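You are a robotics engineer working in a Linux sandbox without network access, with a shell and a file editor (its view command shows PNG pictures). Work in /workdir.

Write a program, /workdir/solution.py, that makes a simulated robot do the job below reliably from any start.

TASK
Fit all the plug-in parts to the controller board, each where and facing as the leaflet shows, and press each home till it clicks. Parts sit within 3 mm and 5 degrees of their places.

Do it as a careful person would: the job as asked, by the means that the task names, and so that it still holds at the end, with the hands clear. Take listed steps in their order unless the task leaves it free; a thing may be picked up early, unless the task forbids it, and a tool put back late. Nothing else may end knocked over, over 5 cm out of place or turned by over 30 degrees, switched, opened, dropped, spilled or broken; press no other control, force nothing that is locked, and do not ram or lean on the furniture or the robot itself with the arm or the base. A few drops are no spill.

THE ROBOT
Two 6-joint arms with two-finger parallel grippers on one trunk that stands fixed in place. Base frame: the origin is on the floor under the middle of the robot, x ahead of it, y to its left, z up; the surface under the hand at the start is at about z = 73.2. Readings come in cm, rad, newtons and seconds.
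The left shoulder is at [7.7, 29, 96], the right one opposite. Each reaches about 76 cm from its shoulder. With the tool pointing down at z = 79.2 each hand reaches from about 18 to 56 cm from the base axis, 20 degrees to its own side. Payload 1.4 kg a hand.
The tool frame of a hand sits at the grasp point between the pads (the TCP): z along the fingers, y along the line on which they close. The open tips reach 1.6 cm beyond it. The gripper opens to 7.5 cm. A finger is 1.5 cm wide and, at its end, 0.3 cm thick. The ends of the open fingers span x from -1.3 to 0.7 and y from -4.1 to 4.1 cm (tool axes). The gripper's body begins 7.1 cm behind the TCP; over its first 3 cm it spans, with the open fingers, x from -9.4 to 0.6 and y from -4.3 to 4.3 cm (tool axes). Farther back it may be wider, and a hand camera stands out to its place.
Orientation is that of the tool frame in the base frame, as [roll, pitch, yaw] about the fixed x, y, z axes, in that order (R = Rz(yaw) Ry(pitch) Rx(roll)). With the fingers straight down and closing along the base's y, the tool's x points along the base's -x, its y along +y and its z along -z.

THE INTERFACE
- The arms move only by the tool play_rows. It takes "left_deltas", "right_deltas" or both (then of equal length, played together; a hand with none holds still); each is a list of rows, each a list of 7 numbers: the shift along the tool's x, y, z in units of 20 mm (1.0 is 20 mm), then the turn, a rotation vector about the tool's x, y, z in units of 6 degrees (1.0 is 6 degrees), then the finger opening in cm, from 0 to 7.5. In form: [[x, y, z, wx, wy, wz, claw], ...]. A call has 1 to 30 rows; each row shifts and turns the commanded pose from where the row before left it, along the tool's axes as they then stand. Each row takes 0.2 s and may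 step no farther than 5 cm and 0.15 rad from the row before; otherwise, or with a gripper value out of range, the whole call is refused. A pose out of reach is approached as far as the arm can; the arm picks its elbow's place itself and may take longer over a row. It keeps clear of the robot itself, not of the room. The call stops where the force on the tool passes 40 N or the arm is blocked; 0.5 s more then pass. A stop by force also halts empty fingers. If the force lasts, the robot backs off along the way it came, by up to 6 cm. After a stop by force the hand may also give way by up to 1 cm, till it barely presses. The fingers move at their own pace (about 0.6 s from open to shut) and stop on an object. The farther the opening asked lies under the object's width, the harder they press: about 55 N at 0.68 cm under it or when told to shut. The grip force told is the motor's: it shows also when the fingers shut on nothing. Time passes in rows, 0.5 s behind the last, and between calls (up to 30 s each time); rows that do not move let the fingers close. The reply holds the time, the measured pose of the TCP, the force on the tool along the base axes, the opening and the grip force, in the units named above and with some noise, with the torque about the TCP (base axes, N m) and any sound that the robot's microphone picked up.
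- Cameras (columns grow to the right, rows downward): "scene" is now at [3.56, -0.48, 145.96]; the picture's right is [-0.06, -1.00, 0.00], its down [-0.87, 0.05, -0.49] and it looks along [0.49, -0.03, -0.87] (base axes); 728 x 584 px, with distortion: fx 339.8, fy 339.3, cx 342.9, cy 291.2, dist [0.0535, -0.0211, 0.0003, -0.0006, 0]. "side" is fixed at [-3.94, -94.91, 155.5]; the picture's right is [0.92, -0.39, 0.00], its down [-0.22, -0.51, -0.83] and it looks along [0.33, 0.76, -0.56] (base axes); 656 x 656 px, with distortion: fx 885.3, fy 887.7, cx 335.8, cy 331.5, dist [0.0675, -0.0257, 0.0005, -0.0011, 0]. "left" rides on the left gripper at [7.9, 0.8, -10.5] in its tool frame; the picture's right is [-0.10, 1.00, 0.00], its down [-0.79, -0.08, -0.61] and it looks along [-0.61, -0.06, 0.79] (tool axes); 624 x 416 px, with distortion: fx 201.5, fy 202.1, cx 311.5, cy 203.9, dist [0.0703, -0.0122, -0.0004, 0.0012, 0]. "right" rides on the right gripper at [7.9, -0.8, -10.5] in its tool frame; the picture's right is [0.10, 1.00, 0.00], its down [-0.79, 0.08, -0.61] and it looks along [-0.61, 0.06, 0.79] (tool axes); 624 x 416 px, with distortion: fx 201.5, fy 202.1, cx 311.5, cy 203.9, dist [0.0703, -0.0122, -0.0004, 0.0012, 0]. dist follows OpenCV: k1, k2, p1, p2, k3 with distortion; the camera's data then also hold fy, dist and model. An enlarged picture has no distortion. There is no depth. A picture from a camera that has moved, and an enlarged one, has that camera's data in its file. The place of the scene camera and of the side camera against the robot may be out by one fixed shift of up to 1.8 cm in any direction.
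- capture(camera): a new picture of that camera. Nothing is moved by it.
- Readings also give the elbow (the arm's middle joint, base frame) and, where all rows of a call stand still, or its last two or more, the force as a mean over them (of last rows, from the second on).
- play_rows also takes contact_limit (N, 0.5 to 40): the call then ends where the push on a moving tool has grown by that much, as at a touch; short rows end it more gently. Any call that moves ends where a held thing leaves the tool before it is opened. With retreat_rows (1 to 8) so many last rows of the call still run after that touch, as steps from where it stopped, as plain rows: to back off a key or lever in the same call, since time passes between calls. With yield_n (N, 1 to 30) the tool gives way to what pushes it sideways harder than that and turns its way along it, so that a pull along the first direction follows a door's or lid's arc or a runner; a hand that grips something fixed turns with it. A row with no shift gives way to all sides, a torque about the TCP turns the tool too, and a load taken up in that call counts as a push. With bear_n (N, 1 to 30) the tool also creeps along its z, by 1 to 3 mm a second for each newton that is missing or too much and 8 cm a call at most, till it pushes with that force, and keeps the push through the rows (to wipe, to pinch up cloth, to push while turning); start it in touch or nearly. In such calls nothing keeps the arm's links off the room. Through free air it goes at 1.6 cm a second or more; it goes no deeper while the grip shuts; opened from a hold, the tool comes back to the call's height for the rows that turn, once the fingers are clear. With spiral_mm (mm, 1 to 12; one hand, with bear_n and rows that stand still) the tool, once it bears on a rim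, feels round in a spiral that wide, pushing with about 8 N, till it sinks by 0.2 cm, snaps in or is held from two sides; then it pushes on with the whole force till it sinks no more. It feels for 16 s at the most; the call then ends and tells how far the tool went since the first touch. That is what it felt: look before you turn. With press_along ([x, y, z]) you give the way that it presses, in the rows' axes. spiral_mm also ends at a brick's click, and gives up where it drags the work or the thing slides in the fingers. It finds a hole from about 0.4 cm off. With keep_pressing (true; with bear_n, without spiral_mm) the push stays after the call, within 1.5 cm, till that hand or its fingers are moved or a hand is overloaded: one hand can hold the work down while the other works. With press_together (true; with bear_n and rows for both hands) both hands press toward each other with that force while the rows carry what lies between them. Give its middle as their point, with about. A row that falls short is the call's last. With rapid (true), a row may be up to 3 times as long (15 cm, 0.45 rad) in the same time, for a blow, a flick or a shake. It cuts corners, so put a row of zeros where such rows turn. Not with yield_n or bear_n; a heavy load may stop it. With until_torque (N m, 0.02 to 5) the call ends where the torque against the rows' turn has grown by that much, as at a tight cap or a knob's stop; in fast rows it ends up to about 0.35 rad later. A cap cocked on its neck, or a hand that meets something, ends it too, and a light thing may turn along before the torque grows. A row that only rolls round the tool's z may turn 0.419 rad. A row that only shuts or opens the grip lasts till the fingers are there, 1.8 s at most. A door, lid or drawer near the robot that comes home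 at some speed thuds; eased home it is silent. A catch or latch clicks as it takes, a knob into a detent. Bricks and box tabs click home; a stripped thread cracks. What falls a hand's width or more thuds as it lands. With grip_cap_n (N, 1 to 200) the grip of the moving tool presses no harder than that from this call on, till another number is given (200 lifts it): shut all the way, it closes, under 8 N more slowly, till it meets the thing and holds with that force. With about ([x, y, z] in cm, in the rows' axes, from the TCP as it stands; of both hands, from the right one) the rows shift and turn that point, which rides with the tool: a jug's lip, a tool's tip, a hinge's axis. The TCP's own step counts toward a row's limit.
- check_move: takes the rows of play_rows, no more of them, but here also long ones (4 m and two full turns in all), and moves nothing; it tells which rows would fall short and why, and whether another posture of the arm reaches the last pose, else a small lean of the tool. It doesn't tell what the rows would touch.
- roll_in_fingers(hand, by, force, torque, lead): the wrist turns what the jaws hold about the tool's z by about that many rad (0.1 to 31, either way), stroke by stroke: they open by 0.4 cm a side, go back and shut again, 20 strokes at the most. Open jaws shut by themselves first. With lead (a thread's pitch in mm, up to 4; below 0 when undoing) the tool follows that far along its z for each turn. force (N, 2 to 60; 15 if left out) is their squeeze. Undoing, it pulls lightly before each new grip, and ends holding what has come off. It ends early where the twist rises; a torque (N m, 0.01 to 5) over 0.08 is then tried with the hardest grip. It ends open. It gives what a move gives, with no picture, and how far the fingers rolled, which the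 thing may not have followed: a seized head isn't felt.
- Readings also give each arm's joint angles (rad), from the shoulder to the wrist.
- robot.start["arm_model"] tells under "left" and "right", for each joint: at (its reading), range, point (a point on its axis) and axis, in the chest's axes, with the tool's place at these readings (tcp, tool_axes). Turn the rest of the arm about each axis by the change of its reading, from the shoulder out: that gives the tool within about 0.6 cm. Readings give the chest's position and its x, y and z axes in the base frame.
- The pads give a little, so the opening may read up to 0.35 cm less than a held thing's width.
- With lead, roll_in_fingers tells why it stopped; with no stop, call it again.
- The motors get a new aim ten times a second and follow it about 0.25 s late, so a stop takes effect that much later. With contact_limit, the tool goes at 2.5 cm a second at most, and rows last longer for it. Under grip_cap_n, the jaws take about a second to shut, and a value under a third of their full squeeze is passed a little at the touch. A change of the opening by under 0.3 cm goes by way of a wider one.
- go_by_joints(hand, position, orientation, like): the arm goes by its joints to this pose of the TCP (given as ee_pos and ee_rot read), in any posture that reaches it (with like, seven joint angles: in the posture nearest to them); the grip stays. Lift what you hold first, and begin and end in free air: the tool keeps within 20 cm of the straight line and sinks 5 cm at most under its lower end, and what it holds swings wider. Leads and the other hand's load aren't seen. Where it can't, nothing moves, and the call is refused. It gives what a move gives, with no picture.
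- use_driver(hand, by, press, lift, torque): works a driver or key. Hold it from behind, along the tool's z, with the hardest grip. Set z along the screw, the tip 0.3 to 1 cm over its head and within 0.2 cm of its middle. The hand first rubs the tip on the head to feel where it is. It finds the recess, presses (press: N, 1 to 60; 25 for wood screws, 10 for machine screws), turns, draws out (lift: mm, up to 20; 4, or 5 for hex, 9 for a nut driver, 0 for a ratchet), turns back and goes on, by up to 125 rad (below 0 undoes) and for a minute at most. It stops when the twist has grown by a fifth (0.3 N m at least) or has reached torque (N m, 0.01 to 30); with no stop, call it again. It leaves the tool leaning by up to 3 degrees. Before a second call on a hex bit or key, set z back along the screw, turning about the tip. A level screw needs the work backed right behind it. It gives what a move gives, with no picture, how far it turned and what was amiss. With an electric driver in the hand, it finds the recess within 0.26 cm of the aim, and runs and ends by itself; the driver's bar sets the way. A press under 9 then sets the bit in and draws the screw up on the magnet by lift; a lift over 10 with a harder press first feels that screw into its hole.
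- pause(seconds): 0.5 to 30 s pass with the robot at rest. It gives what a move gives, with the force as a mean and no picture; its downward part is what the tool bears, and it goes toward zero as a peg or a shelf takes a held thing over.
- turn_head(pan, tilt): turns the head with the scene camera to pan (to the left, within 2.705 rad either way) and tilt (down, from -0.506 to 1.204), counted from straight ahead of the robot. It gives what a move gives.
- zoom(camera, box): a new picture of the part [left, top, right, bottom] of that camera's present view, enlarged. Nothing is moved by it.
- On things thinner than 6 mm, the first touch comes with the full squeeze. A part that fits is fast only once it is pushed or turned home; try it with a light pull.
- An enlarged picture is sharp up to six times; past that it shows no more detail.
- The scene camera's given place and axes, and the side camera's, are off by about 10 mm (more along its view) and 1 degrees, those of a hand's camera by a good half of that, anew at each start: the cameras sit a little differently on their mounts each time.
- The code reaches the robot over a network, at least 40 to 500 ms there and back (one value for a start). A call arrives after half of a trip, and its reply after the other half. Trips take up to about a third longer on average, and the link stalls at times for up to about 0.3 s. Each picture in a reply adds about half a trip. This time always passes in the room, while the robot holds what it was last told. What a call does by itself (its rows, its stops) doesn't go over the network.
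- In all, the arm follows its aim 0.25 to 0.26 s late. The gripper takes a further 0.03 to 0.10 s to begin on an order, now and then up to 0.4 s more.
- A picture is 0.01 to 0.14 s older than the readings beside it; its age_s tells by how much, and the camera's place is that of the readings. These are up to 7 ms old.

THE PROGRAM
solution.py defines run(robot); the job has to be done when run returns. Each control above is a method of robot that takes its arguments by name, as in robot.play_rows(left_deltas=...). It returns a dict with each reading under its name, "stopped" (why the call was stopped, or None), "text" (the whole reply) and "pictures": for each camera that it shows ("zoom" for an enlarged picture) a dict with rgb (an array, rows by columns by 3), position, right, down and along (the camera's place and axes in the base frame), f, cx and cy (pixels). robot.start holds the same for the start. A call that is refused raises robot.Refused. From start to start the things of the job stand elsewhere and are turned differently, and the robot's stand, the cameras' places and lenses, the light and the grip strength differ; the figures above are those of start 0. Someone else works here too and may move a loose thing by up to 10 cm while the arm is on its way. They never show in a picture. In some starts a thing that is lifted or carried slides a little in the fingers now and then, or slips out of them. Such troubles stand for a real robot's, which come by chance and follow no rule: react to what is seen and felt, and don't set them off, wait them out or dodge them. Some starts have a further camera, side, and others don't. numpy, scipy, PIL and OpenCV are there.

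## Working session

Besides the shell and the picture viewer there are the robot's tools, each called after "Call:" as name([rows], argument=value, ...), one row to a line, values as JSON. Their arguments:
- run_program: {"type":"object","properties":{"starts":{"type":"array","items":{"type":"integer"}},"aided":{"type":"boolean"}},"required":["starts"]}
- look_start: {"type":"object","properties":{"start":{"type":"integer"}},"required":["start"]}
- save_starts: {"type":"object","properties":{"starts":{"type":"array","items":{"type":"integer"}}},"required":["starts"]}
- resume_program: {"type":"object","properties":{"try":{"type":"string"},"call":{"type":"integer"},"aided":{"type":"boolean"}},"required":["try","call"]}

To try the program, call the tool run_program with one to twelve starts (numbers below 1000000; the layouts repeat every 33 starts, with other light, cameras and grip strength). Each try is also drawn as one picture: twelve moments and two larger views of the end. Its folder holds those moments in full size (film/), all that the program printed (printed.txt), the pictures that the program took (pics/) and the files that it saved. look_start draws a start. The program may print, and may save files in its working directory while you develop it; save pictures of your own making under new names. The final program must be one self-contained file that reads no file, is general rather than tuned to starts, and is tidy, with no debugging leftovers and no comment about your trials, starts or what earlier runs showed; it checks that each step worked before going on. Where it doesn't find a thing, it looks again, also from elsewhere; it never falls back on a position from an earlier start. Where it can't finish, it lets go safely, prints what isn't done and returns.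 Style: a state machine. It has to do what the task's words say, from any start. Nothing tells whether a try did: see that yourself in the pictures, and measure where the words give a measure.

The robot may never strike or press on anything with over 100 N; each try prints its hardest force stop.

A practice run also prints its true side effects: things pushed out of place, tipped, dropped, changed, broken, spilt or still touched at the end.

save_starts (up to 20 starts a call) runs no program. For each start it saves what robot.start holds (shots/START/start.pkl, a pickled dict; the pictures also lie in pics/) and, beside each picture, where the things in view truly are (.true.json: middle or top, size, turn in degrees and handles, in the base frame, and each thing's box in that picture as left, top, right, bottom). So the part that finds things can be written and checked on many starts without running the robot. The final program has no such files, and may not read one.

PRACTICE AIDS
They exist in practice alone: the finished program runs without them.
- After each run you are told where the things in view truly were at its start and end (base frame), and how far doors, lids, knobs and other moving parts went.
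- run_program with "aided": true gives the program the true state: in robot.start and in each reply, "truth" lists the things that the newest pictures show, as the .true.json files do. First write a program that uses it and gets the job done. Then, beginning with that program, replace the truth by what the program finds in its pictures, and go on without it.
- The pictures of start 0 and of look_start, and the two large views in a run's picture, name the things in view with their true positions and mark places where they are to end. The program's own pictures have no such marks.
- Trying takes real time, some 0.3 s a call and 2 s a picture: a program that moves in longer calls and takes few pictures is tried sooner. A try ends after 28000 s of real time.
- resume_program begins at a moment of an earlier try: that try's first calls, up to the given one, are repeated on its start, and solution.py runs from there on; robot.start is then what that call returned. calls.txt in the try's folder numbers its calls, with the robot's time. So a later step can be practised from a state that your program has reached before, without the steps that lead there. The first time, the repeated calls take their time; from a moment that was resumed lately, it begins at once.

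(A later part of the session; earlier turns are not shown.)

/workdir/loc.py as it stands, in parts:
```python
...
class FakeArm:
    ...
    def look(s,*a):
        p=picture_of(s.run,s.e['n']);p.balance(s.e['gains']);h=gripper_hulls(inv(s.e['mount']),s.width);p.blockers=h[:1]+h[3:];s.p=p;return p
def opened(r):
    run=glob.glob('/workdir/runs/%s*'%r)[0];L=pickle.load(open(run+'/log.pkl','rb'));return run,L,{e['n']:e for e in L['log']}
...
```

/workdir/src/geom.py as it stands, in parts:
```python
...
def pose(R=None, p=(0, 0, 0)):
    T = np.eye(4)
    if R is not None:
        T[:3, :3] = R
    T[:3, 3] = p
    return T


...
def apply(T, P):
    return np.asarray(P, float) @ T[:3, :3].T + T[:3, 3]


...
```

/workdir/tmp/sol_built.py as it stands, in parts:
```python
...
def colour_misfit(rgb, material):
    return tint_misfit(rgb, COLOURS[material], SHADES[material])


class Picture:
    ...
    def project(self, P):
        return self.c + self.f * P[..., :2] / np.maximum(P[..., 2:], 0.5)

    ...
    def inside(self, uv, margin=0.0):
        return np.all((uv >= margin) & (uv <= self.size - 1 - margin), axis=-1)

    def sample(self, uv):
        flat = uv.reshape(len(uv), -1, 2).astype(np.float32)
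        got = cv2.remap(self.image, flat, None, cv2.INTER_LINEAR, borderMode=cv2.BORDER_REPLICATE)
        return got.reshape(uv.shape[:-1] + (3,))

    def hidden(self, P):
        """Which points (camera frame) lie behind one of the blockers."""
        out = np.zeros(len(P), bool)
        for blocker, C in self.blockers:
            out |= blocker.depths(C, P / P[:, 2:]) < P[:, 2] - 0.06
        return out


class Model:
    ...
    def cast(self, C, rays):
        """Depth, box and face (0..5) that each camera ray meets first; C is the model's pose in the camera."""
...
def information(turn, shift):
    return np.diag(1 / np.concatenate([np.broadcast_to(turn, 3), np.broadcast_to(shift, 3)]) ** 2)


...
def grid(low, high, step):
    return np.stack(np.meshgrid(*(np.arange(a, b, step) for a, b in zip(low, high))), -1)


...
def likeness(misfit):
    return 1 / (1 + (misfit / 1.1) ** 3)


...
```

```bash
cd /workdir && cat src/finder.py; cat loc.py; cat tmp/ed.py
```

```text
from scene import *

# ---------------------------------------------------------------- finding a part in a picture

ANY_SHADE, UPPER_SHADE, SIDE_SHADE = np.array([(0.3, 1.2), (1.9, 1.0), (0.7, 0.55)], np.float32)
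SUNK = 1.1
BLACK, WHITE = MATERIAL_INDEX["black"], MATERIAL_INDEX["white"]


def likeness(misfit):
    return 1 / (1 + (misfit / 1.1) ** 3)


def render(model, T, C, rays):
    """The depth along each ray and the look of what it meets: twice the material, plus one on an upper face."""
    depth, hit, face = model.cast(C, rays)
    upper = T[2, face // 2] * (2 * (face % 2) - 1) > 0.6
    return depth, np.where(hit >= 0, 2 * model.material[hit] + upper, -1)


class Evidence:
    """For a grid over part of a picture: how much better each material explains it than what is known to be there."""

    def __init__(self, picture, camera, low, high, step, known, distance):
        self.picture, self.camera, self.step = picture, camera, step
        self.uv = grid(low, high, step)
        self.rays = picture.rays(self.uv)
        self.rgb = sum(picture.sample(self.uv + 0.25 * step * np.array(d)) for d in ((1, 1), (1, -1), (-1, 1), (-1, -1))) / 4
        self.depth, look = np.full(self.uv.shape[:2], np.inf), np.full(self.uv.shape[:2], -1)
        self.blind = ~picture.inside(self.uv) | (self.rgb.max(2) < 1)
        for thing in known:
            C = inv(camera) @ thing.T
            near = within(picture, thing.model, C, self.uv)
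            if near.any():
                depth, looks = render(thing.model, thing.T, C, self.rays[near])
                look[near] = np.where(depth < self.depth[near], looks, look[near])
                self.depth[near] = np.minimum(depth, self.depth[near])
                self.blind[near] |= np.isfinite(depth) & thing.rough
        for blocker, C in picture.blockers:
            self.blind |= np.isfinite(blocker.depths(C, self.rays.reshape(-1, 3))).reshape(self.blind.shape)
        around = self.surroundings(picture.f / distance)
        self.bounce = 0.65 + 0.35 * around[0] / (around[0] @ GREY + 1)[..., None]
        self.usual = np.max([likeness(1.7 * tint_misfit(self.rgb, colour, ANY_SHADE, 0.2)) for colour in around], axis=0)
        self.usual = np.maximum(self.usual, self.stripes(distance))
        self.usual[cv2.erode((look >= 0).astype(np.uint8), np.ones((3, 3))) > 0] = 0
        for k in np.unique(look[look >= 0]):
            near = cv2.dilate((look == k).astype(np.uint8), np.ones((3, 3))) > 0
            shade = SHADES[k // 2] * (1 if k % 2 else SIDE_SHADE)
            misfit = tint_misfit(self.rgb[near], COLOURS[k // 2], shade, 0.25)
            self.usual[near] = np.maximum(self.usual[near], likeness(misfit * (1.5 if k % 2 else 0.9)))
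        self.foam, self.gains = look == 2 * MATERIAL_INDEX["pink"] + 1, {}

    def surroundings(self, pixels_per_cm):
        """The prevailing colours at three places around each point."""
        picture = self.picture
        if picture.backdrop is None:
            shrink = int(pixels_per_cm / 3) + 1
            small = np.minimum(picture.image[shrink // 2::shrink, shrink // 2::shrink], 255).astype(np.uint8)
            padded = cv2.copyMakeBorder(small, *[20] * 4, cv2.BORDER_REFLECT)
            picture.backdrop = cv2.medianBlur(padded, 27)[20:-20, 20:-20].astype(np.float32), shrink
        small, shrink = picture.backdrop
        return [cv2.remap(small, (self.uv / shrink + side).astype(np.float32), None, cv2.INTER_LINEAR,
                          borderMode=cv2.BORDER_REPLICATE) for side in ((0, 3), (6, -4), (-6, -4))]

    def stripes(self, distance):
        """How well each point is explained as part of a long seam or edge of the table."""
        V = inv(self.camera)
        P = self.rays * np.minimum((TABLE_GUESS - self.camera[2, 3]) / np.minimum(self.rays @ self.camera[2, :3], -1e-3),
                                   3 * distance)[..., None]
        best = 0
        for axis in V[:3, :2].T:
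            ends = [self.picture.sample(self.picture.project(P + d * axis)) for d in (-9.0, 9.0)]
            best = np.maximum(best, np.minimum(*(likeness(1.7 * tint_misfit(self.rgb, c, ANY_SHADE, 0.2)) for c in ends)))
        return best

    def gain(self, material, upper):
        if (material, upper) not in self.gains:
            colour = COLOURS[material] if upper else COLOURS[material] * self.bounce
            like = likeness(tint_misfit(self.rgb, colour, SHADES[material] * (UPPER_SHADE if upper else SIDE_SHADE)))
            self.gains[material, upper] = np.where(self.blind, 0, like - np.maximum(self.usual, 0.3)).astype(np.float32)
        return self.gains[material, upper]

    def surplus(self, material):
        return np.maximum(np.maximum(self.gain(material, 0), self.gain(material, 1)), 0)


def spots(evidence, kind, shares, distance, allowed, count):
    """The pixels around which patches of a part's size and of these colours are left unexplained."""
    sigma = 0.4 * kind.model.radius * evidence.picture.f / distance / evidence.step
    amount = 1.0
    for material, share in shares.items():
        surplus = evidence.surplus(material) * allowed
        patches = cv2.GaussianBlur(surplus, (0, 0), sigma) - cv2.GaussianBlur(surplus, (0, 0), 2.5 * sigma)
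        amount = amount * (np.maximum(patches, 0) + 0.005) ** (share ** 0.5 / sum(s ** 0.5 for s in shares.values()))
    found, least = [], max(0.1 * amount.max(), 0.012)
    while len(found) < count and amount.max() > least:
        v, u = np.unravel_index(amount.argmax(), amount.shape)
        found.append(evidence.uv[v, u])
        cv2.circle(amount, (int(u), int(v)), int(2.4 * sigma), 0, -1)
    return found


class Sighting:
    """A part's pose in the base frame, with how well its areas and its edges agree with the picture."""

    def __init__(self, T, areas, edges):
        self.T, self.areas, self.edges, self.score = T, areas, edges, areas + edges


class Search:
    """The search for one kind of part around a pixel, in every way that it can lie."""

    def __init__(self, kind, picture, camera, pixel, bench, known):
        self.kind, self.model, self.picture, self.camera, self.known = kind, kind.model, picture, camera, known
        self.ray = camera[:3, :3] @ picture.rays(pixel)
        distance = (bench.table + 1.5 - camera[2, 3]) / self.ray[2]
        self.cell = self.model.radius ** 0.7 / 17
        self.play = int(0.45 * self.model.radius / self.cell)
        step = self.cell * picture.f / distance
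        half = (1.45 * self.model.radius / self.cell + self.play + 4) * step
        self.seen = Evidence(picture, camera, pixel - half, pixel + half, step, known, distance)
        self.gains = np.zeros((2 * len(MATERIALS) + 1,) + self.seen.depth.shape, np.float32)
        for m in np.unique(self.model.material):
            self.gains[2 * m:2 * m + 2] = self.seen.gain(m, 0), self.seen.gain(m, 1)
        self.gains[-1] = -0.5 * self.seen.surplus(kind.colour)
        if kind.colour == BLACK:
            level, visible = self.seen.rgb.mean(2), ~self.seen.blind
            for upper, dark in enumerate((45, 85)):
                light = np.clip(level / dark - 1, 0, 0.5) * visible
                self.gains[2 * BLACK + upper] = np.clip(self.gains[2 * BLACK + upper], -0.15, 0.15) - cv2.erode(light, np.ones((5, 5)))
                self.gains[2 * WHITE + upper] = np.maximum(self.gains[2 * WHITE + upper], 1.5 * light - 0.5 * visible)
            self.gains[-1] = -0.25 * self.seen.surplus(BLACK) - 0.5 * self.seen.surplus(WHITE)
        a, b, c = self.model.high - self.model.low
        self.area = (a * b + b * c + a * c) / 3
        self.floors = self.find_floors(bench)

    def on_ray(self, z, ray=None):
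        ray = self.ray if ray is None else ray
        return self.camera[:3, 3] + ray * (z - self.camera[2, 3]) / ray[2]

    def find_floors(self, bench):
        """The heights of the surfaces that the part may lie on here."""
        around = grid((-0.8, -0.8), (0.9, 0.9), 0.2).reshape(-1, 2)
        floors = []
        for z in bench.table + np.array([0.0, 0.8, Bench.FOAM_HEIGHT, BOARD_HEIGHT, BOARD_HEIGHT + 0.9]):
            heights = np.concatenate([bench.relief.at(self.on_ray(z + h)[:2] + around) for h in (0.3, 1.2)])
            if np.mean(np.abs(heights - z) < 0.25) > 0.08:
                floors.append(z)
        return [(z, z > bench.table + 1.2) for z in floors or [bench.table]]

    def rate(self, T, play):
        """How well the areas agree at the best small shift of the pose T, and the pose so shifted."""
        seen, C = self.seen, inv(self.camera) @ T
        corners = (self.picture.project(apply(C, self.model.outline)) - seen.uv[0, 0]) / seen.step
        limits = np.array(seen.depth.shape[::-1]) - play
        (u0, v0), (u1, v1) = (np.clip(c, play, limits).astype(int) for c in (corners.min(0) - 2, corners.max(0) + 4))
        if min(u1 - u0, v1 - v0) < 3:
            return -1.0, T
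        depth, look = (a.reshape(v1 - v0, -1) for a in render(self.model, T, C, seen.rays[v0:v1, u0:u1].reshape(-1, 3)))
        v, u = np.nonzero(cv2.dilate((look >= 0).astype(np.uint8), np.ones((5, 5))))
        look, depth = look[v, u], np.where(look >= 0, depth, 0)[v, u]
        shifts = grid((-play, -play), (play + 1, play + 1), 2 if play > 3 else 1).reshape(-1, 2)
        v, u = v + v0 + shifts[:, 1:], u + u0 + shifts[:, :1]
        scores = (self.gains[look, v, u] * (depth < seen.depth[v, u] + 0.05)).sum(1) * self.cell ** 2 / self.area
        middle = apply(C, self.model.centre)
        ray = self.picture.rays(self.picture.project(middle) + seen.step * shifts[scores.argmax()])
        middle = apply(T, self.model.centre)
        return scores.max(), shifted(T, self.on_ray(middle[2], self.camera[:3, :3] @ ray) - middle)

    def lying(self, R, floor, ray=None):
        """The pose with the turn R, its middle on the ray and its lowest point on the floor."""
        z = floor - ((self.model.corners - self.model.centre) @ R[2]).min()
        return pose(R, self.on_ray(z, ray) - R @ self.model.centre)

    def climb(self, score, T, floor):
        for step in (0.2, 0.2, 0.2, 0.1, 0.1):
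            ray = apply(T, self.model.centre) - self.camera[:3, 3]
            tries = [self.rate(self.lying(rot(s * step * axis) @ T[:3, :3], floor, ray), 2) for axis in np.eye(3) for s in (-1, 1)]
            score, T = max(tries + [(score + 0.01, T)], key=lambda t: t[0])
        return T

    def polish(self, T, firm):
        """Fit the edges from the pose T on; firm keeps its tilt."""
        picture, V = self.picture, inv(self.camera)
        blockers, picture.blockers = picture.blockers, picture.blockers + [
            (thing.model, V @ thing.T) for thing in self.known
            if np.linalg.norm(thing.middle - T[:3, 3]) < thing.model.radius + self.model.radius + 2]
        tilt, first = 0.03 if firm else 0.2, max(2.5, 1.8 * self.seen.step)
        got = fit(self.model, [(picture, self.camera)], T, (first, 0.7 * first, 2.5, 2, 2),
                  (T, information((tilt, tilt, 0.5), (2, 2, 0.15 if firm else 0.4))), max(2.5, self.seen.step))
        picture.blockers = blockers
        return Sighting(got.T, self.rate(got.T, 0)[0], got.support * min(1.0, got.count / 40))

    def best(self, keep=5):
        """The best sightings, the best one first."""
        tries = []
        for k, rest in enumerate(self.kind.rests):
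            floors = [z for z, _ in self.floors] + [z - SUNK for z, soft in self.floors if soft and k == 0]
            for floor in floors:
                for yaw in np.arange(0, math.pi * (1 if self.kind.reversible and abs(rest[2, 2]) > 0.9 else 2), math.pi / 9):
                    tries.append((*self.rate(self.lying(rz(yaw) @ rest, floor), self.play), floor))
        tries.sort(key=lambda t: -t[0])
        chosen = []
        for score, T, floor in tries:
            if len(chosen) < keep and all(angle_between(T, c[1]) > 0.6 or abs(floor - c[2]) > 0.5 for c in chosen):
                chosen.append((*self.rate(T, 2), floor))
        found = [self.polish(T, True) for _, T, _ in chosen]
        if max(s.edges for s in found) < 0.7:
            for sighting in (self.polish(self.climb(*c), False) for c in chosen):
                sighting.score -= 0.06
                found.append(sighting)
        return sorted(found, key=lambda s: -s.score)


class Sweep:
    """The search for several parts all over a picture."""

    SURE, DOUBTFUL = 1.08, 0.6

    def __init__(self, picture, camera, bench, known, distance):
        self.picture, self.camera, self.bench, self.distance = picture, camera, bench, distance
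        self.known, self.tried = bench.things + known, []
        step = max(2, round(0.15 * picture.f / distance))
        self.seen = Evidence(picture, camera, np.zeros(2), picture.size, step, self.known, distance)
        rays = self.seen.rays @ camera[:3, :3].T
        P = camera[:3, 3] + rays * (bench.table - camera[2, 3]) / np.minimum(rays[..., 2:], -1e-3)
        x, y, _ = np.moveaxis(apply(inv(bench.board.T), P), 2, 0)
        self.allowed = (np.abs(x) < 52) & (y > -23) & (P[..., 0] < 78)

    def claim(self, thing):
        self.known.append(thing)
        C = inv(self.camera) @ thing.T
        near = within(self.picture, thing.model, C, self.seen.uv)
        self.allowed[near] &= ~np.isfinite(thing.model.depths(C, self.seen.rays[near]))

    def confirm(self, part):
        """Whether a part is still seen in its pose."""
        V, distance = inv(self.camera), np.linalg.norm(part.middle - self.camera[:3, 3])
        search = Search(part.kind, self.picture, self.camera, self.picture.project(apply(V, part.middle)), self.bench, self.known)
        start = self.camera @ best_shift(part.model, self.picture, V @ part.T, 0.6 * self.picture.f / distance, 3.0)
        sighting = search.polish(start, True)
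        if sighting.score < 0.95 or angle_between(sighting.T, part.T) > 0.2:
            return False
        self.claim(part)
        return True

    def pixels(self, kind, thorough):
        """Where to search for a kind of part; for a drab one in the foams first."""
        plain = [{m: 1.0} for m in kind.shares if m != BLACK]
        tries = [(shares, self.allowed, 4) for shares in plain] if thorough else [(kind.shares, self.allowed, 3)]
        if kind.drab and not thorough:
            tries.insert(0, (plain[0], self.allowed & self.seen.foam, 1))
        for shares, allowed, count in tries:
            for pixel in spots(self.seen, kind, shares, self.distance, allowed, count):
                if not any(k is kind and np.linalg.norm(p - pixel) < 4 * self.seen.step for k, p in self.tried):
                    self.tried.append((kind, pixel))
                    yield pixel

    def sightings(self, part, thorough):
        for pixel in self.pixels(part.kind, thorough):
            sighting = Search(part.kind, self.picture, self.camera, pixel, self.bench, self.known).best(4)[0]
            middle = apply(sighting.T, part.model.centre)
            if sighting.T[2, 2] > 0.95:
                sighting.score += 0.2 if self.bench.in_foam(middle) else 0.06
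            if all(np.linalg.norm(middle - p) > 1.2 for p in part.ghosts):
                yield sighting

    def find(self, parts):
        """Set the poses of the parts that are seen; gives those that are not."""
        missing, doubtful = sorted(parts, key=lambda part: (part.kind.drab, -part.model.radius)), []
        for thorough in (False, True):
            for part in list(missing):
                for sighting in self.sightings(part, thorough):
                    if sighting.score > self.SURE + 0.2 * part.kind.drab:
                        part.T, part.score = sighting.T, sighting.score
                        self.claim(part)
                        missing.remove(part)
                        break
                    doubtful.append((sighting, part.kind))
        for sighting, kind in sorted(doubtful, key=lambda d: -d[0].score):
            part, middle = next((p for p in missing if p.kind is kind), None), apply(sighting.T, kind.model.centre)
            taken = any(np.linalg.norm(thing.middle - middle) < 1.5 for thing in self.known if isinstance(thing, Part))
            if part is not None and sighting.score > self.DOUBTFUL and not taken:
                part.T, part.score = sighting.T, sighting.score
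                self.claim(part)
                missing.remove(part)
        return missing
"""loc.py run n...: replays locate on logged pictures"""
import sys;sys.path.insert(0,'/workdir/src')
from devlib import *
import finder,moves
from job import *
np.set_printoptions(precision=2)
def picture_of(run,n):
    F=sorted((f for f in glob.glob(run+'/pics/*.png') if not os.path.basename(f).startswith('000')),key=lambda f:int(os.path.basename(f).split('_')[0]))
    ns=[int(c[0]) for c in (l.split()[:4] for l in open(run+'/calls.txt')) if len(c)>1 and any(w.startswith(('zoom','capture')) for w in c[1:])]
    return load(F[ns.index(n)])
class FakeArm:
    def __init__(s,run,e): s.e=e;s.run=run;s.width=e['width']
    def camera(s): return s.e['camera']
    def camera_on_tool(s): return s.e['mount']
    @property
    def tool(s): return s.e['camera']@inv(s.e['mount'])
    def look(s,*a):
        p=picture_of(s.run,s.e['n']);p.balance(s.e['gains']);h=gripper_hulls(inv(s.e['mount']),s.width);p.blockers=h[:1]+h[3:];s.p=p;return p
def opened(r):
    run=glob.glob('/workdir/runs/%s*'%r)[0];L=pickle.load(open(run+'/log.pkl','rb'));return run,L,{e['n']:e for e in L['log']}
def others_of(e):
    out=[]
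    for k,T in e['others']: q=Part(KINDS[k]);q.T=T;out.append(q)
    return out
if __name__=='__main__':
    run,L,log=opened(sys.argv[1]);ims=[]
    pol=Search.polish
    def polish(s,T,firm):
        r=pol(s,T,firm);e=pose_error(r.T,part.T,part.model.centre)
        if not firm: print('   a %.2f e %.2f s %.2f'%(r.areas,r.edges,r.score),np.degrees(e[:3]).round(),e[3:])
        return r
    Search.polish=polish
    for n in map(int,sys.argv[2:]):
        e=log[n];part=Part(KINDS[e['kind']]);part.T=e['T'];arm=FakeArm(run,e)
        T=locate(arm,part,L['bench'],others_of(e));print(n,e['kind'],'%.2f'%part.score,None if T is None else pose_error(T,part.T,part.model.centre))
        ims.append(overlay([(part.model,inv(e['camera'])@(part.T if T is None else T))],arm.p,size=330,pad=40))
    montage(ims,4,labels=sys.argv[2:])
def sub(fn,*pairs):
    s=open('/workdir/src/'+fn).read()
    for a,b in zip(pairs[::2],pairs[1::2]):
        assert s.count(a)==1,(fn,s.count(a),a)
        s=s.replace(a,b)
    open('/workdir/src/'+fn,'w').write(s)
def between(fn,a,b,new):
    s=open('/workdir/src/'+fn).read()
    assert s.count(a)==1,(fn,s.count(a),a)
    i=s.index(a);j=s.index(b,i) if b else len(s)
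    open('/workdir/src/'+fn,'w').write(s[:i]+new+s[j:])
```

```bash
cd /workdir && ls runs | tail -25 | tr '\n' ' ' && cat > tmp/f5.py <<'EOF'
"""facing check on logged pictures"""
import sys;sys.path.insert(0,'/workdir')
from loc import *
def lead_of(model,picture,C,other):
    corners=picture.project(np.vstack([apply(C,model.outline),apply(other,model.outline)]))
    uv=grid(corners.min(0),corners.max(0),0.05*picture.f/C[2,3])
    rays,rgb=picture.rays(uv).reshape(-1,3),picture.sample(uv).reshape(-1,3)
    (da,a,_),(db,b,_)=model.cast(C,rays),model.cast(other,rays)
    k=np.flatnonzero((a>=0)&(b>=0)&(model.material[a]!=model.material[b])&picture.inside(uv).ravel())
    k=k[~picture.hidden(rays[k]*np.maximum(da,db)[k,None])]
    la,lb=(likeness(colour_misfit(rgb[k],model.material[x[k]])) for x in (a,b))
    return (la-lb).sum()*0.0025,len(k)*0.0025
for r in sys.argv[1:]:
    run,L,log=opened(r)
    for n,e in log.items():
        if not e['kind'] or KINDS[e['kind']].reversible: continue
        C=e.get('C2') if e['state'] in('inspect',) else e.get('got') if e['state']=='verify' else inv(e['camera'])@e['found'] if e.get('found') is not None else None
        if C is None: continue
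        m=KINDS[e['kind']].model;p=FakeArm(run,e).look()
        pr=information(0.03,0.2)
        a=fit(m,[(p,np.eye(4))],C,(3,2,2),(C,pr))
        best=None
        for dx in ((0,0.3) if 'driver' in e['kind'] else (0,)):
            S=a.T@pose(rz(math.pi),(dx,0,0));b=fit(m,[(p,np.eye(4))],S,(5,3,2,2),(S,pr))
            if best is None or b.support>best.support: best=b
        l,area=lead_of(m,p,a.T,best.T)
        print(r[-2:],n,e['state'][:4],e['kind'][:8].ljust(8),'%.2f %.2f  d %.2f lead %.2f/%.2f'%(a.support,best.support,a.support-best.support,l,area))
EOF
python tmp/f5.py 033_start37 033_start46 033_start42 2>&1 | sort -k4,4 -k3,3 -s | awk '{printf "%s | ", $0; if (NR%2==0) print ""}'
```

```text
021_start0 022_start1 022_start10 022_start11 022_start3 022_start4 022_start5 022_start6 022_start7 022_start8 022_start9 023_start27 024_start27 025_start27 026_start27 027_start27 028_start27 029_start27 030_start27 031_start16 032_start27 033_start37 033_start42 033_start46 034_start27 37 306 appr blue dri 0.81 0.49  d 0.33 lead 1.07/1.30 | 37 350 appr blue dri 0.71 0.58  d 0.14 lead 0.01/0.02 | 
37 392 appr blue dri 0.85 0.52  d 0.33 lead 0.82/1.29 | 46 45 appr blue dri 0.70 0.51  d 0.19 lead 0.16/0.19 | 
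46 73 appr blue dri 0.84 0.54  d 0.29 lead 1.01/1.28 | 46 100 appr blue dri 0.87 0.62  d 0.25 lead 0.96/1.26 | 
42 31 appr blue dri 0.76 0.48  d 0.28 lead 0.82/1.24 | 42 78 appr blue dri 0.69 0.42  d 0.27 lead 0.53/1.26 | 
42 122 appr blue dri 0.92 0.59  d 0.33 lead 0.97/1.24 | 42 144 appr blue dri 0.84 0.57  d 0.27 lead 0.91/1.35 | 
42 168 appr blue dri 0.69 0.42  d 0.27 lead 0.46/1.27 | 42 192 appr blue dri 0.90 0.61  d 0.30 lead 0.92/1.24 | 
42 216 appr blue dri 0.80 0.57  d 0.22 lead 0.83/1.33 | 42 240 appr blue dri 0.50 0.38  d 0.12 lead 0.37/1.19 | 
42 288 appr blue dri 0.70 0.43  d 0.26 lead 0.50/1.29 | 42 311 appr blue dri 0.86 0.59  d 0.27 lead 0.88/1.22 | 
42 335 appr blue dri 0.91 0.63  d 0.29 lead 0.92/1.22 | 42 386 appr blue dri 0.91 0.62  d 0.29 lead 0.93/1.23 | 
37 315 insp blue dri 0.82 0.51  d 0.31 lead 0.95/1.14 | 37 355 insp blue dri 0.84 0.73  d 0.11 lead 0.00/0.00 | 
37 369 insp blue dri 0.80 0.64  d 0.17 lead 0.03/0.09 | 37 400 insp blue dri 0.79 0.56  d 0.23 lead 0.69/1.16 | 
37 418 insp blue dri 0.77 0.63  d 0.15 lead 0.04/0.08 | 46 52 insp blue dri 0.77 0.63  d 0.14 lead 0.02/0.02 | 
46 80 insp blue dri 0.83 0.51  d 0.33 lead 0.98/1.20 | 46 108 insp blue dri 0.90 0.59  d 0.32 lead 0.78/1.11 | 
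42 40 insp blue dri 0.88 0.50  d 0.38 lead 0.88/1.16 | 42 84 insp blue dri 0.40 0.41  d -0.01 lead 0.15/1.02 | 
42 100 insp blue dri 0.56 0.28  d 0.27 lead 0.80/1.05 | 37 348 veri blue dri 0.71 0.48  d 0.23 lead 0.77/0.97 | 
37 389 veri blue dri 0.72 0.62  d 0.10 lead 0.06/0.07 | 37 439 veri blue dri 0.74 0.61  d 0.12 lead 0.08/0.12 | 
46 71 veri blue dri 0.78 0.59  d 0.19 lead 0.08/0.10 | 46 98 veri blue dri 0.68 0.51  d 0.16 lead 0.60/0.96 | 
46 129 veri blue dri 0.51 0.53  d -0.02 lead 0.03/1.15 | 42 75 veri blue dri 0.76 0.45  d 0.32 lead 0.57/1.19 | 
42 119 veri blue dri 0.49 0.32  d 0.18 lead 0.57/1.21 | 37 597 appr card     0.73 0.64  d 0.08 lead 0.11/3.34 | 
46 222 appr card     0.73 0.61  d 0.13 lead 1.66/2.86 | 42 571 appr card     0.73 0.64  d 0.09 lead 0.15/2.94 | 
42 648 appr card     0.94 0.60  d 0.34 lead 1.40/2.65 | 37 603 insp card     0.82 0.92  d -0.10 lead 0.19/3.69 | 
46 228 insp card     0.97 1.00  d -0.03 lead 2.25/3.36 | 42 578 insp card     0.78 0.89  d -0.11 lead -0.04/3.77 | 
42 640 insp card     0.82 0.53  d 0.30 lead 0.05/2.31 | 42 665 insp card     0.86 0.51  d 0.35 lead 2.06/2.09 | 
42 684 insp card     0.82 0.99  d -0.17 lead -1.04/3.80 | 37 618 veri card     0.72 0.80  d -0.07 lead -0.27/3.49 | 
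46 245 veri card     0.75 0.66  d 0.09 lead 2.04/2.82 | 42 698 veri card     0.73 0.81  d -0.08 lead -0.24/3.48 | 
37 621 appr green pl 0.90 0.54  d 0.36 lead 0.84/1.55 | 46 247 appr green pl 0.83 0.53  d 0.30 lead 0.82/1.75 | 
46 262 appr green pl 0.57 0.54  d 0.04 lead 0.26/0.92 | 42 700 appr green pl 0.86 0.47  d 0.39 lead 0.74/1.60 | 
37 631 insp green pl 0.63 0.22  d 0.41 lead 0.69/1.48 | 46 255 insp green pl 0.63 0.29  d 0.34 lead 0.41/1.65 | 
46 271 insp green pl 0.79 0.36  d 0.43 lead 0.57/1.17 | 46 307 insp green pl 0.80 0.38  d 0.42 lead 0.66/1.05 | 
42 711 insp green pl 0.76 0.39  d 0.36 lead 0.87/1.44 | 37 652 veri green pl 0.88 0.48  d 0.41 lead 0.82/1.58 | 
46 340 veri green pl 0.77 0.49  d 0.28 lead 0.69/1.24 | 42 732 veri green pl 0.85 0.42  d 0.42 lead 0.80/1.57 | 
37 725 appr grey plu 0.86 0.56  d 0.30 lead 0.07/0.81 | 46 528 appr grey plu 0.62 0.51  d 0.11 lead -0.00/0.15 | 
46 688 appr grey plu 0.75 0.67  d 0.08 lead 0.00/0.09 | 42 844 appr grey plu 0.90 0.57  d 0.33 lead 0.25/0.79 | 
37 732 insp grey plu 0.62 0.27  d 0.35 lead -0.05/0.67 | 46 535 insp grey plu 0.74 0.61  d 0.13 lead -0.01/0.16 | 
46 550 insp grey plu 0.64 0.44  d 0.20 lead 0.01/0.43 | 46 696 insp grey plu 0.79 0.52  d 0.27 lead 0.00/0.06 | 
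46 714 insp grey plu 0.89 0.45  d 0.44 lead -0.02/0.56 | 42 851 insp grey plu 0.56 0.45  d 0.11 lead -0.03/0.72 | 
37 752 veri grey plu 0.85 0.50  d 0.35 lead 0.18/0.77 | 46 732 veri grey plu 0.91 0.60  d 0.31 lead 0.33/0.86 | 
42 866 veri grey plu 0.87 0.65  d 0.22 lead 0.08/0.81 | 37 654 appr orange p 0.82 0.45  d 0.37 lead 0.58/1.21 | 
37 668 appr orange p 0.85 0.70  d 0.16 lead 0.25/0.26 | 37 671 appr orange p 0.91 0.59  d 0.32 lead 0.59/0.73 | 
46 343 appr orange p 0.84 0.51  d 0.32 lead 0.60/1.19 | 46 356 appr orange p 0.70 0.53  d 0.17 lead -0.20/0.66 | 
46 486 appr orange p 0.86 0.57  d 0.30 lead 0.71/1.17 | 46 503 appr orange p 0.82 0.49  d 0.33 lead 0.72/1.23 | 
42 734 appr orange p 0.82 0.44  d 0.38 lead 0.60/1.20 | 42 753 appr orange p 0.84 0.50  d 0.34 lead 0.81/0.96 | 
42 757 appr orange p 0.87 0.44  d 0.42 lead 0.69/0.88 | 42 777 appr orange p 0.82 0.54  d 0.28 lead 0.46/0.77 | 
37 660 insp orange p 0.65 0.29  d 0.36 lead 0.74/1.12 | 37 681 insp orange p 0.83 0.40  d 0.43 lead 0.72/0.95 | 
37 699 insp orange p 0.61 0.41  d 0.20 lead 0.26/0.97 | 46 349 insp orange p 0.64 0.26  d 0.39 lead 0.65/1.07 | 
46 363 insp orange p 0.51 0.23  d 0.28 lead 0.43/1.02 | 46 377 insp orange p 0.42 0.69  d -0.27 lead -0.49/0.74 | 
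46 495 insp orange p 0.73 0.46  d 0.27 lead 0.65/1.06 | 46 510 insp orange p 0.76 0.41  d 0.35 lead 0.63/1.12 | 
42 746 insp orange p 0.67 0.33  d 0.33 lead 0.71/1.07 | 42 770 insp orange p 0.76 0.39  d 0.37 lead 0.69/1.03 | 
42 790 insp orange p 0.83 0.49  d 0.33 lead 0.64/0.88 | 42 805 insp orange p 0.78 0.40  d 0.39 lead 0.47/1.06 | 
37 722 veri orange p 0.74 0.55  d 0.19 lead 0.64/1.03 | 46 526 veri orange p 0.72 0.45  d 0.27 lead 0.73/1.18 | 
42 842 veri orange p 0.79 0.48  d 0.30 lead 0.63/1.14 | 37 466 appr processo 0.83 0.59  d 0.24 lead 0.99/3.78 | 
37 481 appr processo 0.78 0.58  d 0.20 lead 1.54/5.37 | 46 31 appr processo 0.70 0.55  d 0.15 lead 1.45/5.15 | 
46 159 appr processo 0.68 0.51  d 0.18 lead 0.84/4.17 | 42 441 appr processo 0.55 0.41  d 0.14 lead 1.01/6.39 | 
37 474 insp processo 0.81 0.65  d 0.17 lead 0.20/2.96 | 37 488 insp processo 0.70 0.48  d 0.22 lead 1.20/4.67 | 
46 38 insp processo 0.68 0.54  d 0.14 lead 1.51/5.24 | 46 166 insp processo 0.77 0.47  d 0.30 lead 0.95/3.82 | 
42 448 insp processo 0.53 0.34  d 0.19 lead 0.69/6.00 | 37 544 veri processo 0.67 0.51  d 0.16 lead 1.46/5.36 | 
46 185 veri processo 0.52 0.38  d 0.15 lead 1.04/4.33 | 42 503 veri processo 0.42 0.34  d 0.08 lead 0.29/6.45 | 
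37 174 appr purple d 0.73 0.58  d 0.15 lead 0.02/0.05 | 37 441 appr purple d 0.84 0.65  d 0.19 lead 0.08/0.11 | 
46 132 appr purple d 0.88 0.67  d 0.21 lead 0.07/0.12 | 42 410 appr purple d 0.86 0.67  d 0.20 lead 0.07/0.11 | 
37 191 insp purple d 0.73 0.62  d 0.11 lead 0.03/0.04 | 37 447 insp purple d 0.81 0.64  d 0.17 lead 0.04/0.08 | 
46 137 insp purple d 0.83 0.66  d 0.18 lead 0.03/0.06 | 42 417 insp purple d 0.84 0.67  d 0.17 lead 0.02/0.07 | 
37 463 veri purple d 0.78 0.63  d 0.15 lead 0.06/0.07 | 46 156 veri purple d 0.81 0.68  d 0.14 lead 0.08/0.11 | 
42 439 veri purple d 0.81 0.68  d 0.13 lead 0.08/0.10 | 37 546 appr relay    0.68 0.54  d 0.14 lead 0.27/0.68 | 
46 187 appr relay    0.72 0.57  d 0.14 lead 1.01/1.39 | 42 505 appr relay    0.65 0.65  d 0.00 lead 0.70/0.90 | 
42 520 appr relay    0.68 0.57  d 0.11 lead 1.14/1.34 | 37 552 insp relay    0.69 0.63  d 0.06 lead 0.30/0.43 | 
37 566 insp relay    0.56 0.45  d 0.11 lead 0.94/1.22 | 46 195 insp relay    0.77 0.56  d 0.21 lead 0.96/1.06 | 
42 513 insp relay    0.63 0.46  d 0.16 lead 0.18/0.64 | 42 529 insp relay    0.60 0.47  d 0.14 lead 0.56/1.14 | 
37 594 veri relay    0.79 0.66  d 0.13 lead 1.04/1.48 | 46 220 veri relay    0.79 0.64  d 0.15 lead 0.99/1.30 | 
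42 568 veri relay    0.79 0.66  d 0.13 lead 1.09/1.43 | 
```

```bash
cd /workdir && python view.py 033_start46 a.jpg 330 5 r129 129 r356 356 r245 && python view.py 033_start37 b.jpg 330 5 r597 r603 603 r618 618 && python view.py 033_start42 c.jpg 330 5 r684 r698 84 503 119 && python -c "
import cv2,numpy as np
I=[cv2.imread('tmp/%s.jpg'%k) for k in 'abc'];w=max(i.shape[1] for i in I)
cv2.imwrite('tmp/m.jpg',np.vstack([np.pad(i,((0,0),(0,w-i.shape[1]),(0,0))) for i in I]))"
```

```text
(no output)
```

View /workdir/tmp/m.jpg

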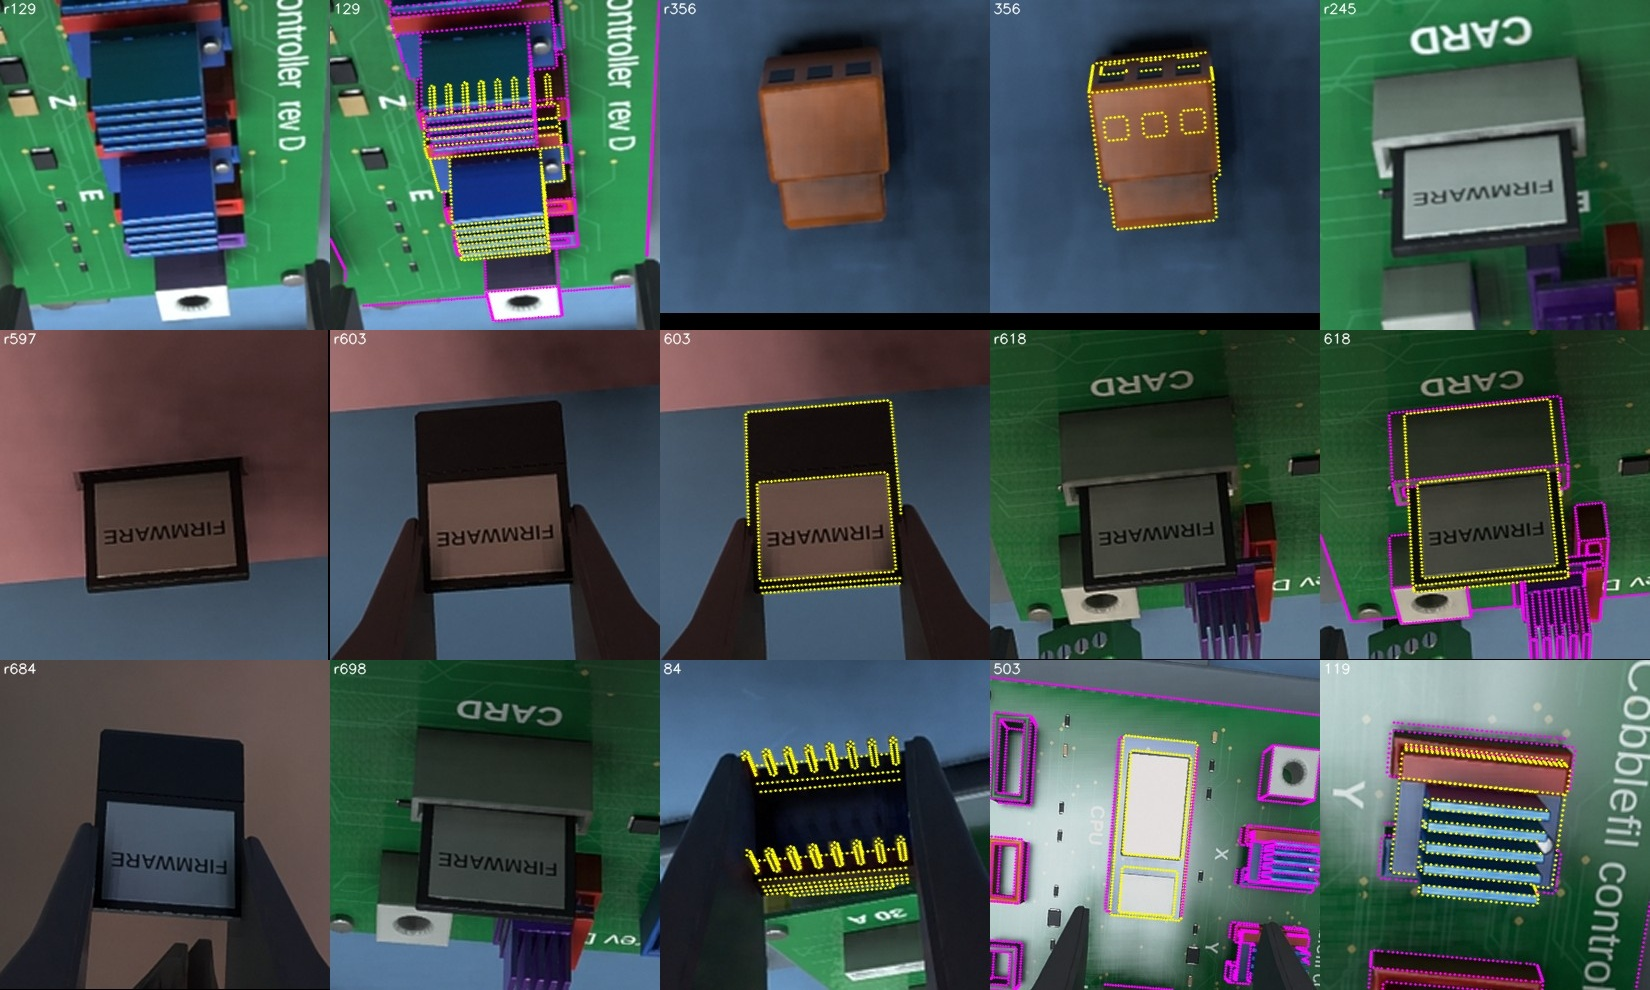

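```bash
cd /workdir && sed -n 1,184p src/scene.py | grep -n "class \|def " && sed -n '/^class Thing/,/^class Bench/p' src/scene.py
```

```text
9:def stitch(tiles):
23:def from_above(picture, camera, z, low, high, cell):
29:def find_board(picture):
47:def white_gains(picture, C):
63:def grid(low, high, step):
67:def within(picture, model, C, uv):
72:class Relief:
77:    def __init__(self, heights):
80:    def with_things(self, things):
87:    def heights_at(self, x, y, margin=0.0):
96:    def at(self, P, margin=0.0):
100:class Thing:
103:    def __init__(self, model, T, rough=False):
107:    def middle(self):
110:    def tops(self):
123:class Part(Thing):
127:    def __init__(self, kind):
132:class Bench:
137:    def __init__(self, picture, camera, board):
148:    def in_foam(self, point):
151:    def from_above(self, height):
155:    def regions(self, mask, least_area):
162:    def blocks(self, mask, material, least_area, height):
171:    def leaflets(self):
class Thing:
    """A model at a pose T; that of a rough thing tells only what room it takes, not how it looks."""

    def __init__(self, model, T, rough=False):
        self.model, self.T, self.rough, self.mapped = model, T, rough, (None,)

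    @property
    def middle(self):
        return apply(self.T, self.model.centre)

    def tops(self):
        """The window of the relief map that the thing covers, and its heights there."""
        if self.mapped[0] is not self.T:
            cells = (apply(self.T, self.model.outline)[:, :2] - Relief.LOW) / Relief.CELL
            low, high = (np.clip(c, 0, Relief.SHAPE).astype(int) for c in (cells.min(0), cells.max(0) + 1))
            spots = Relief.LOW + (grid(low, high, 1).transpose(1, 0, 2) + 0.5) * Relief.CELL
            eye = self.middle + (0, 0, 500)
            rays = np.concatenate([(spots - eye[:2]) / 500, -np.ones(spots.shape[:2] + (1,))], -1)
            depth = self.model.depths(shifted(self.T, -eye), rays.reshape(-1, 3)).reshape(spots.shape[:2])
            self.mapped = self.T, np.s_[low[0]:high[0], low[1]:high[1]], (eye[2] - depth).astype(np.float32)
        return self.mapped[1:]


class Part(Thing):
    """A plug-in part. T is None while its place is unknown. Ghosts are places where it was wrongly thought to be,
    failures the pairs of an arm and a family of grasps, or of two families, with which it came to grief."""

    def __init__(self, kind):
        super().__init__(kind.model, None)
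        self.kind, self.ghosts, self.failures, self.score, self.moves = kind, [], [], 0.0, 0


class Bench:
```

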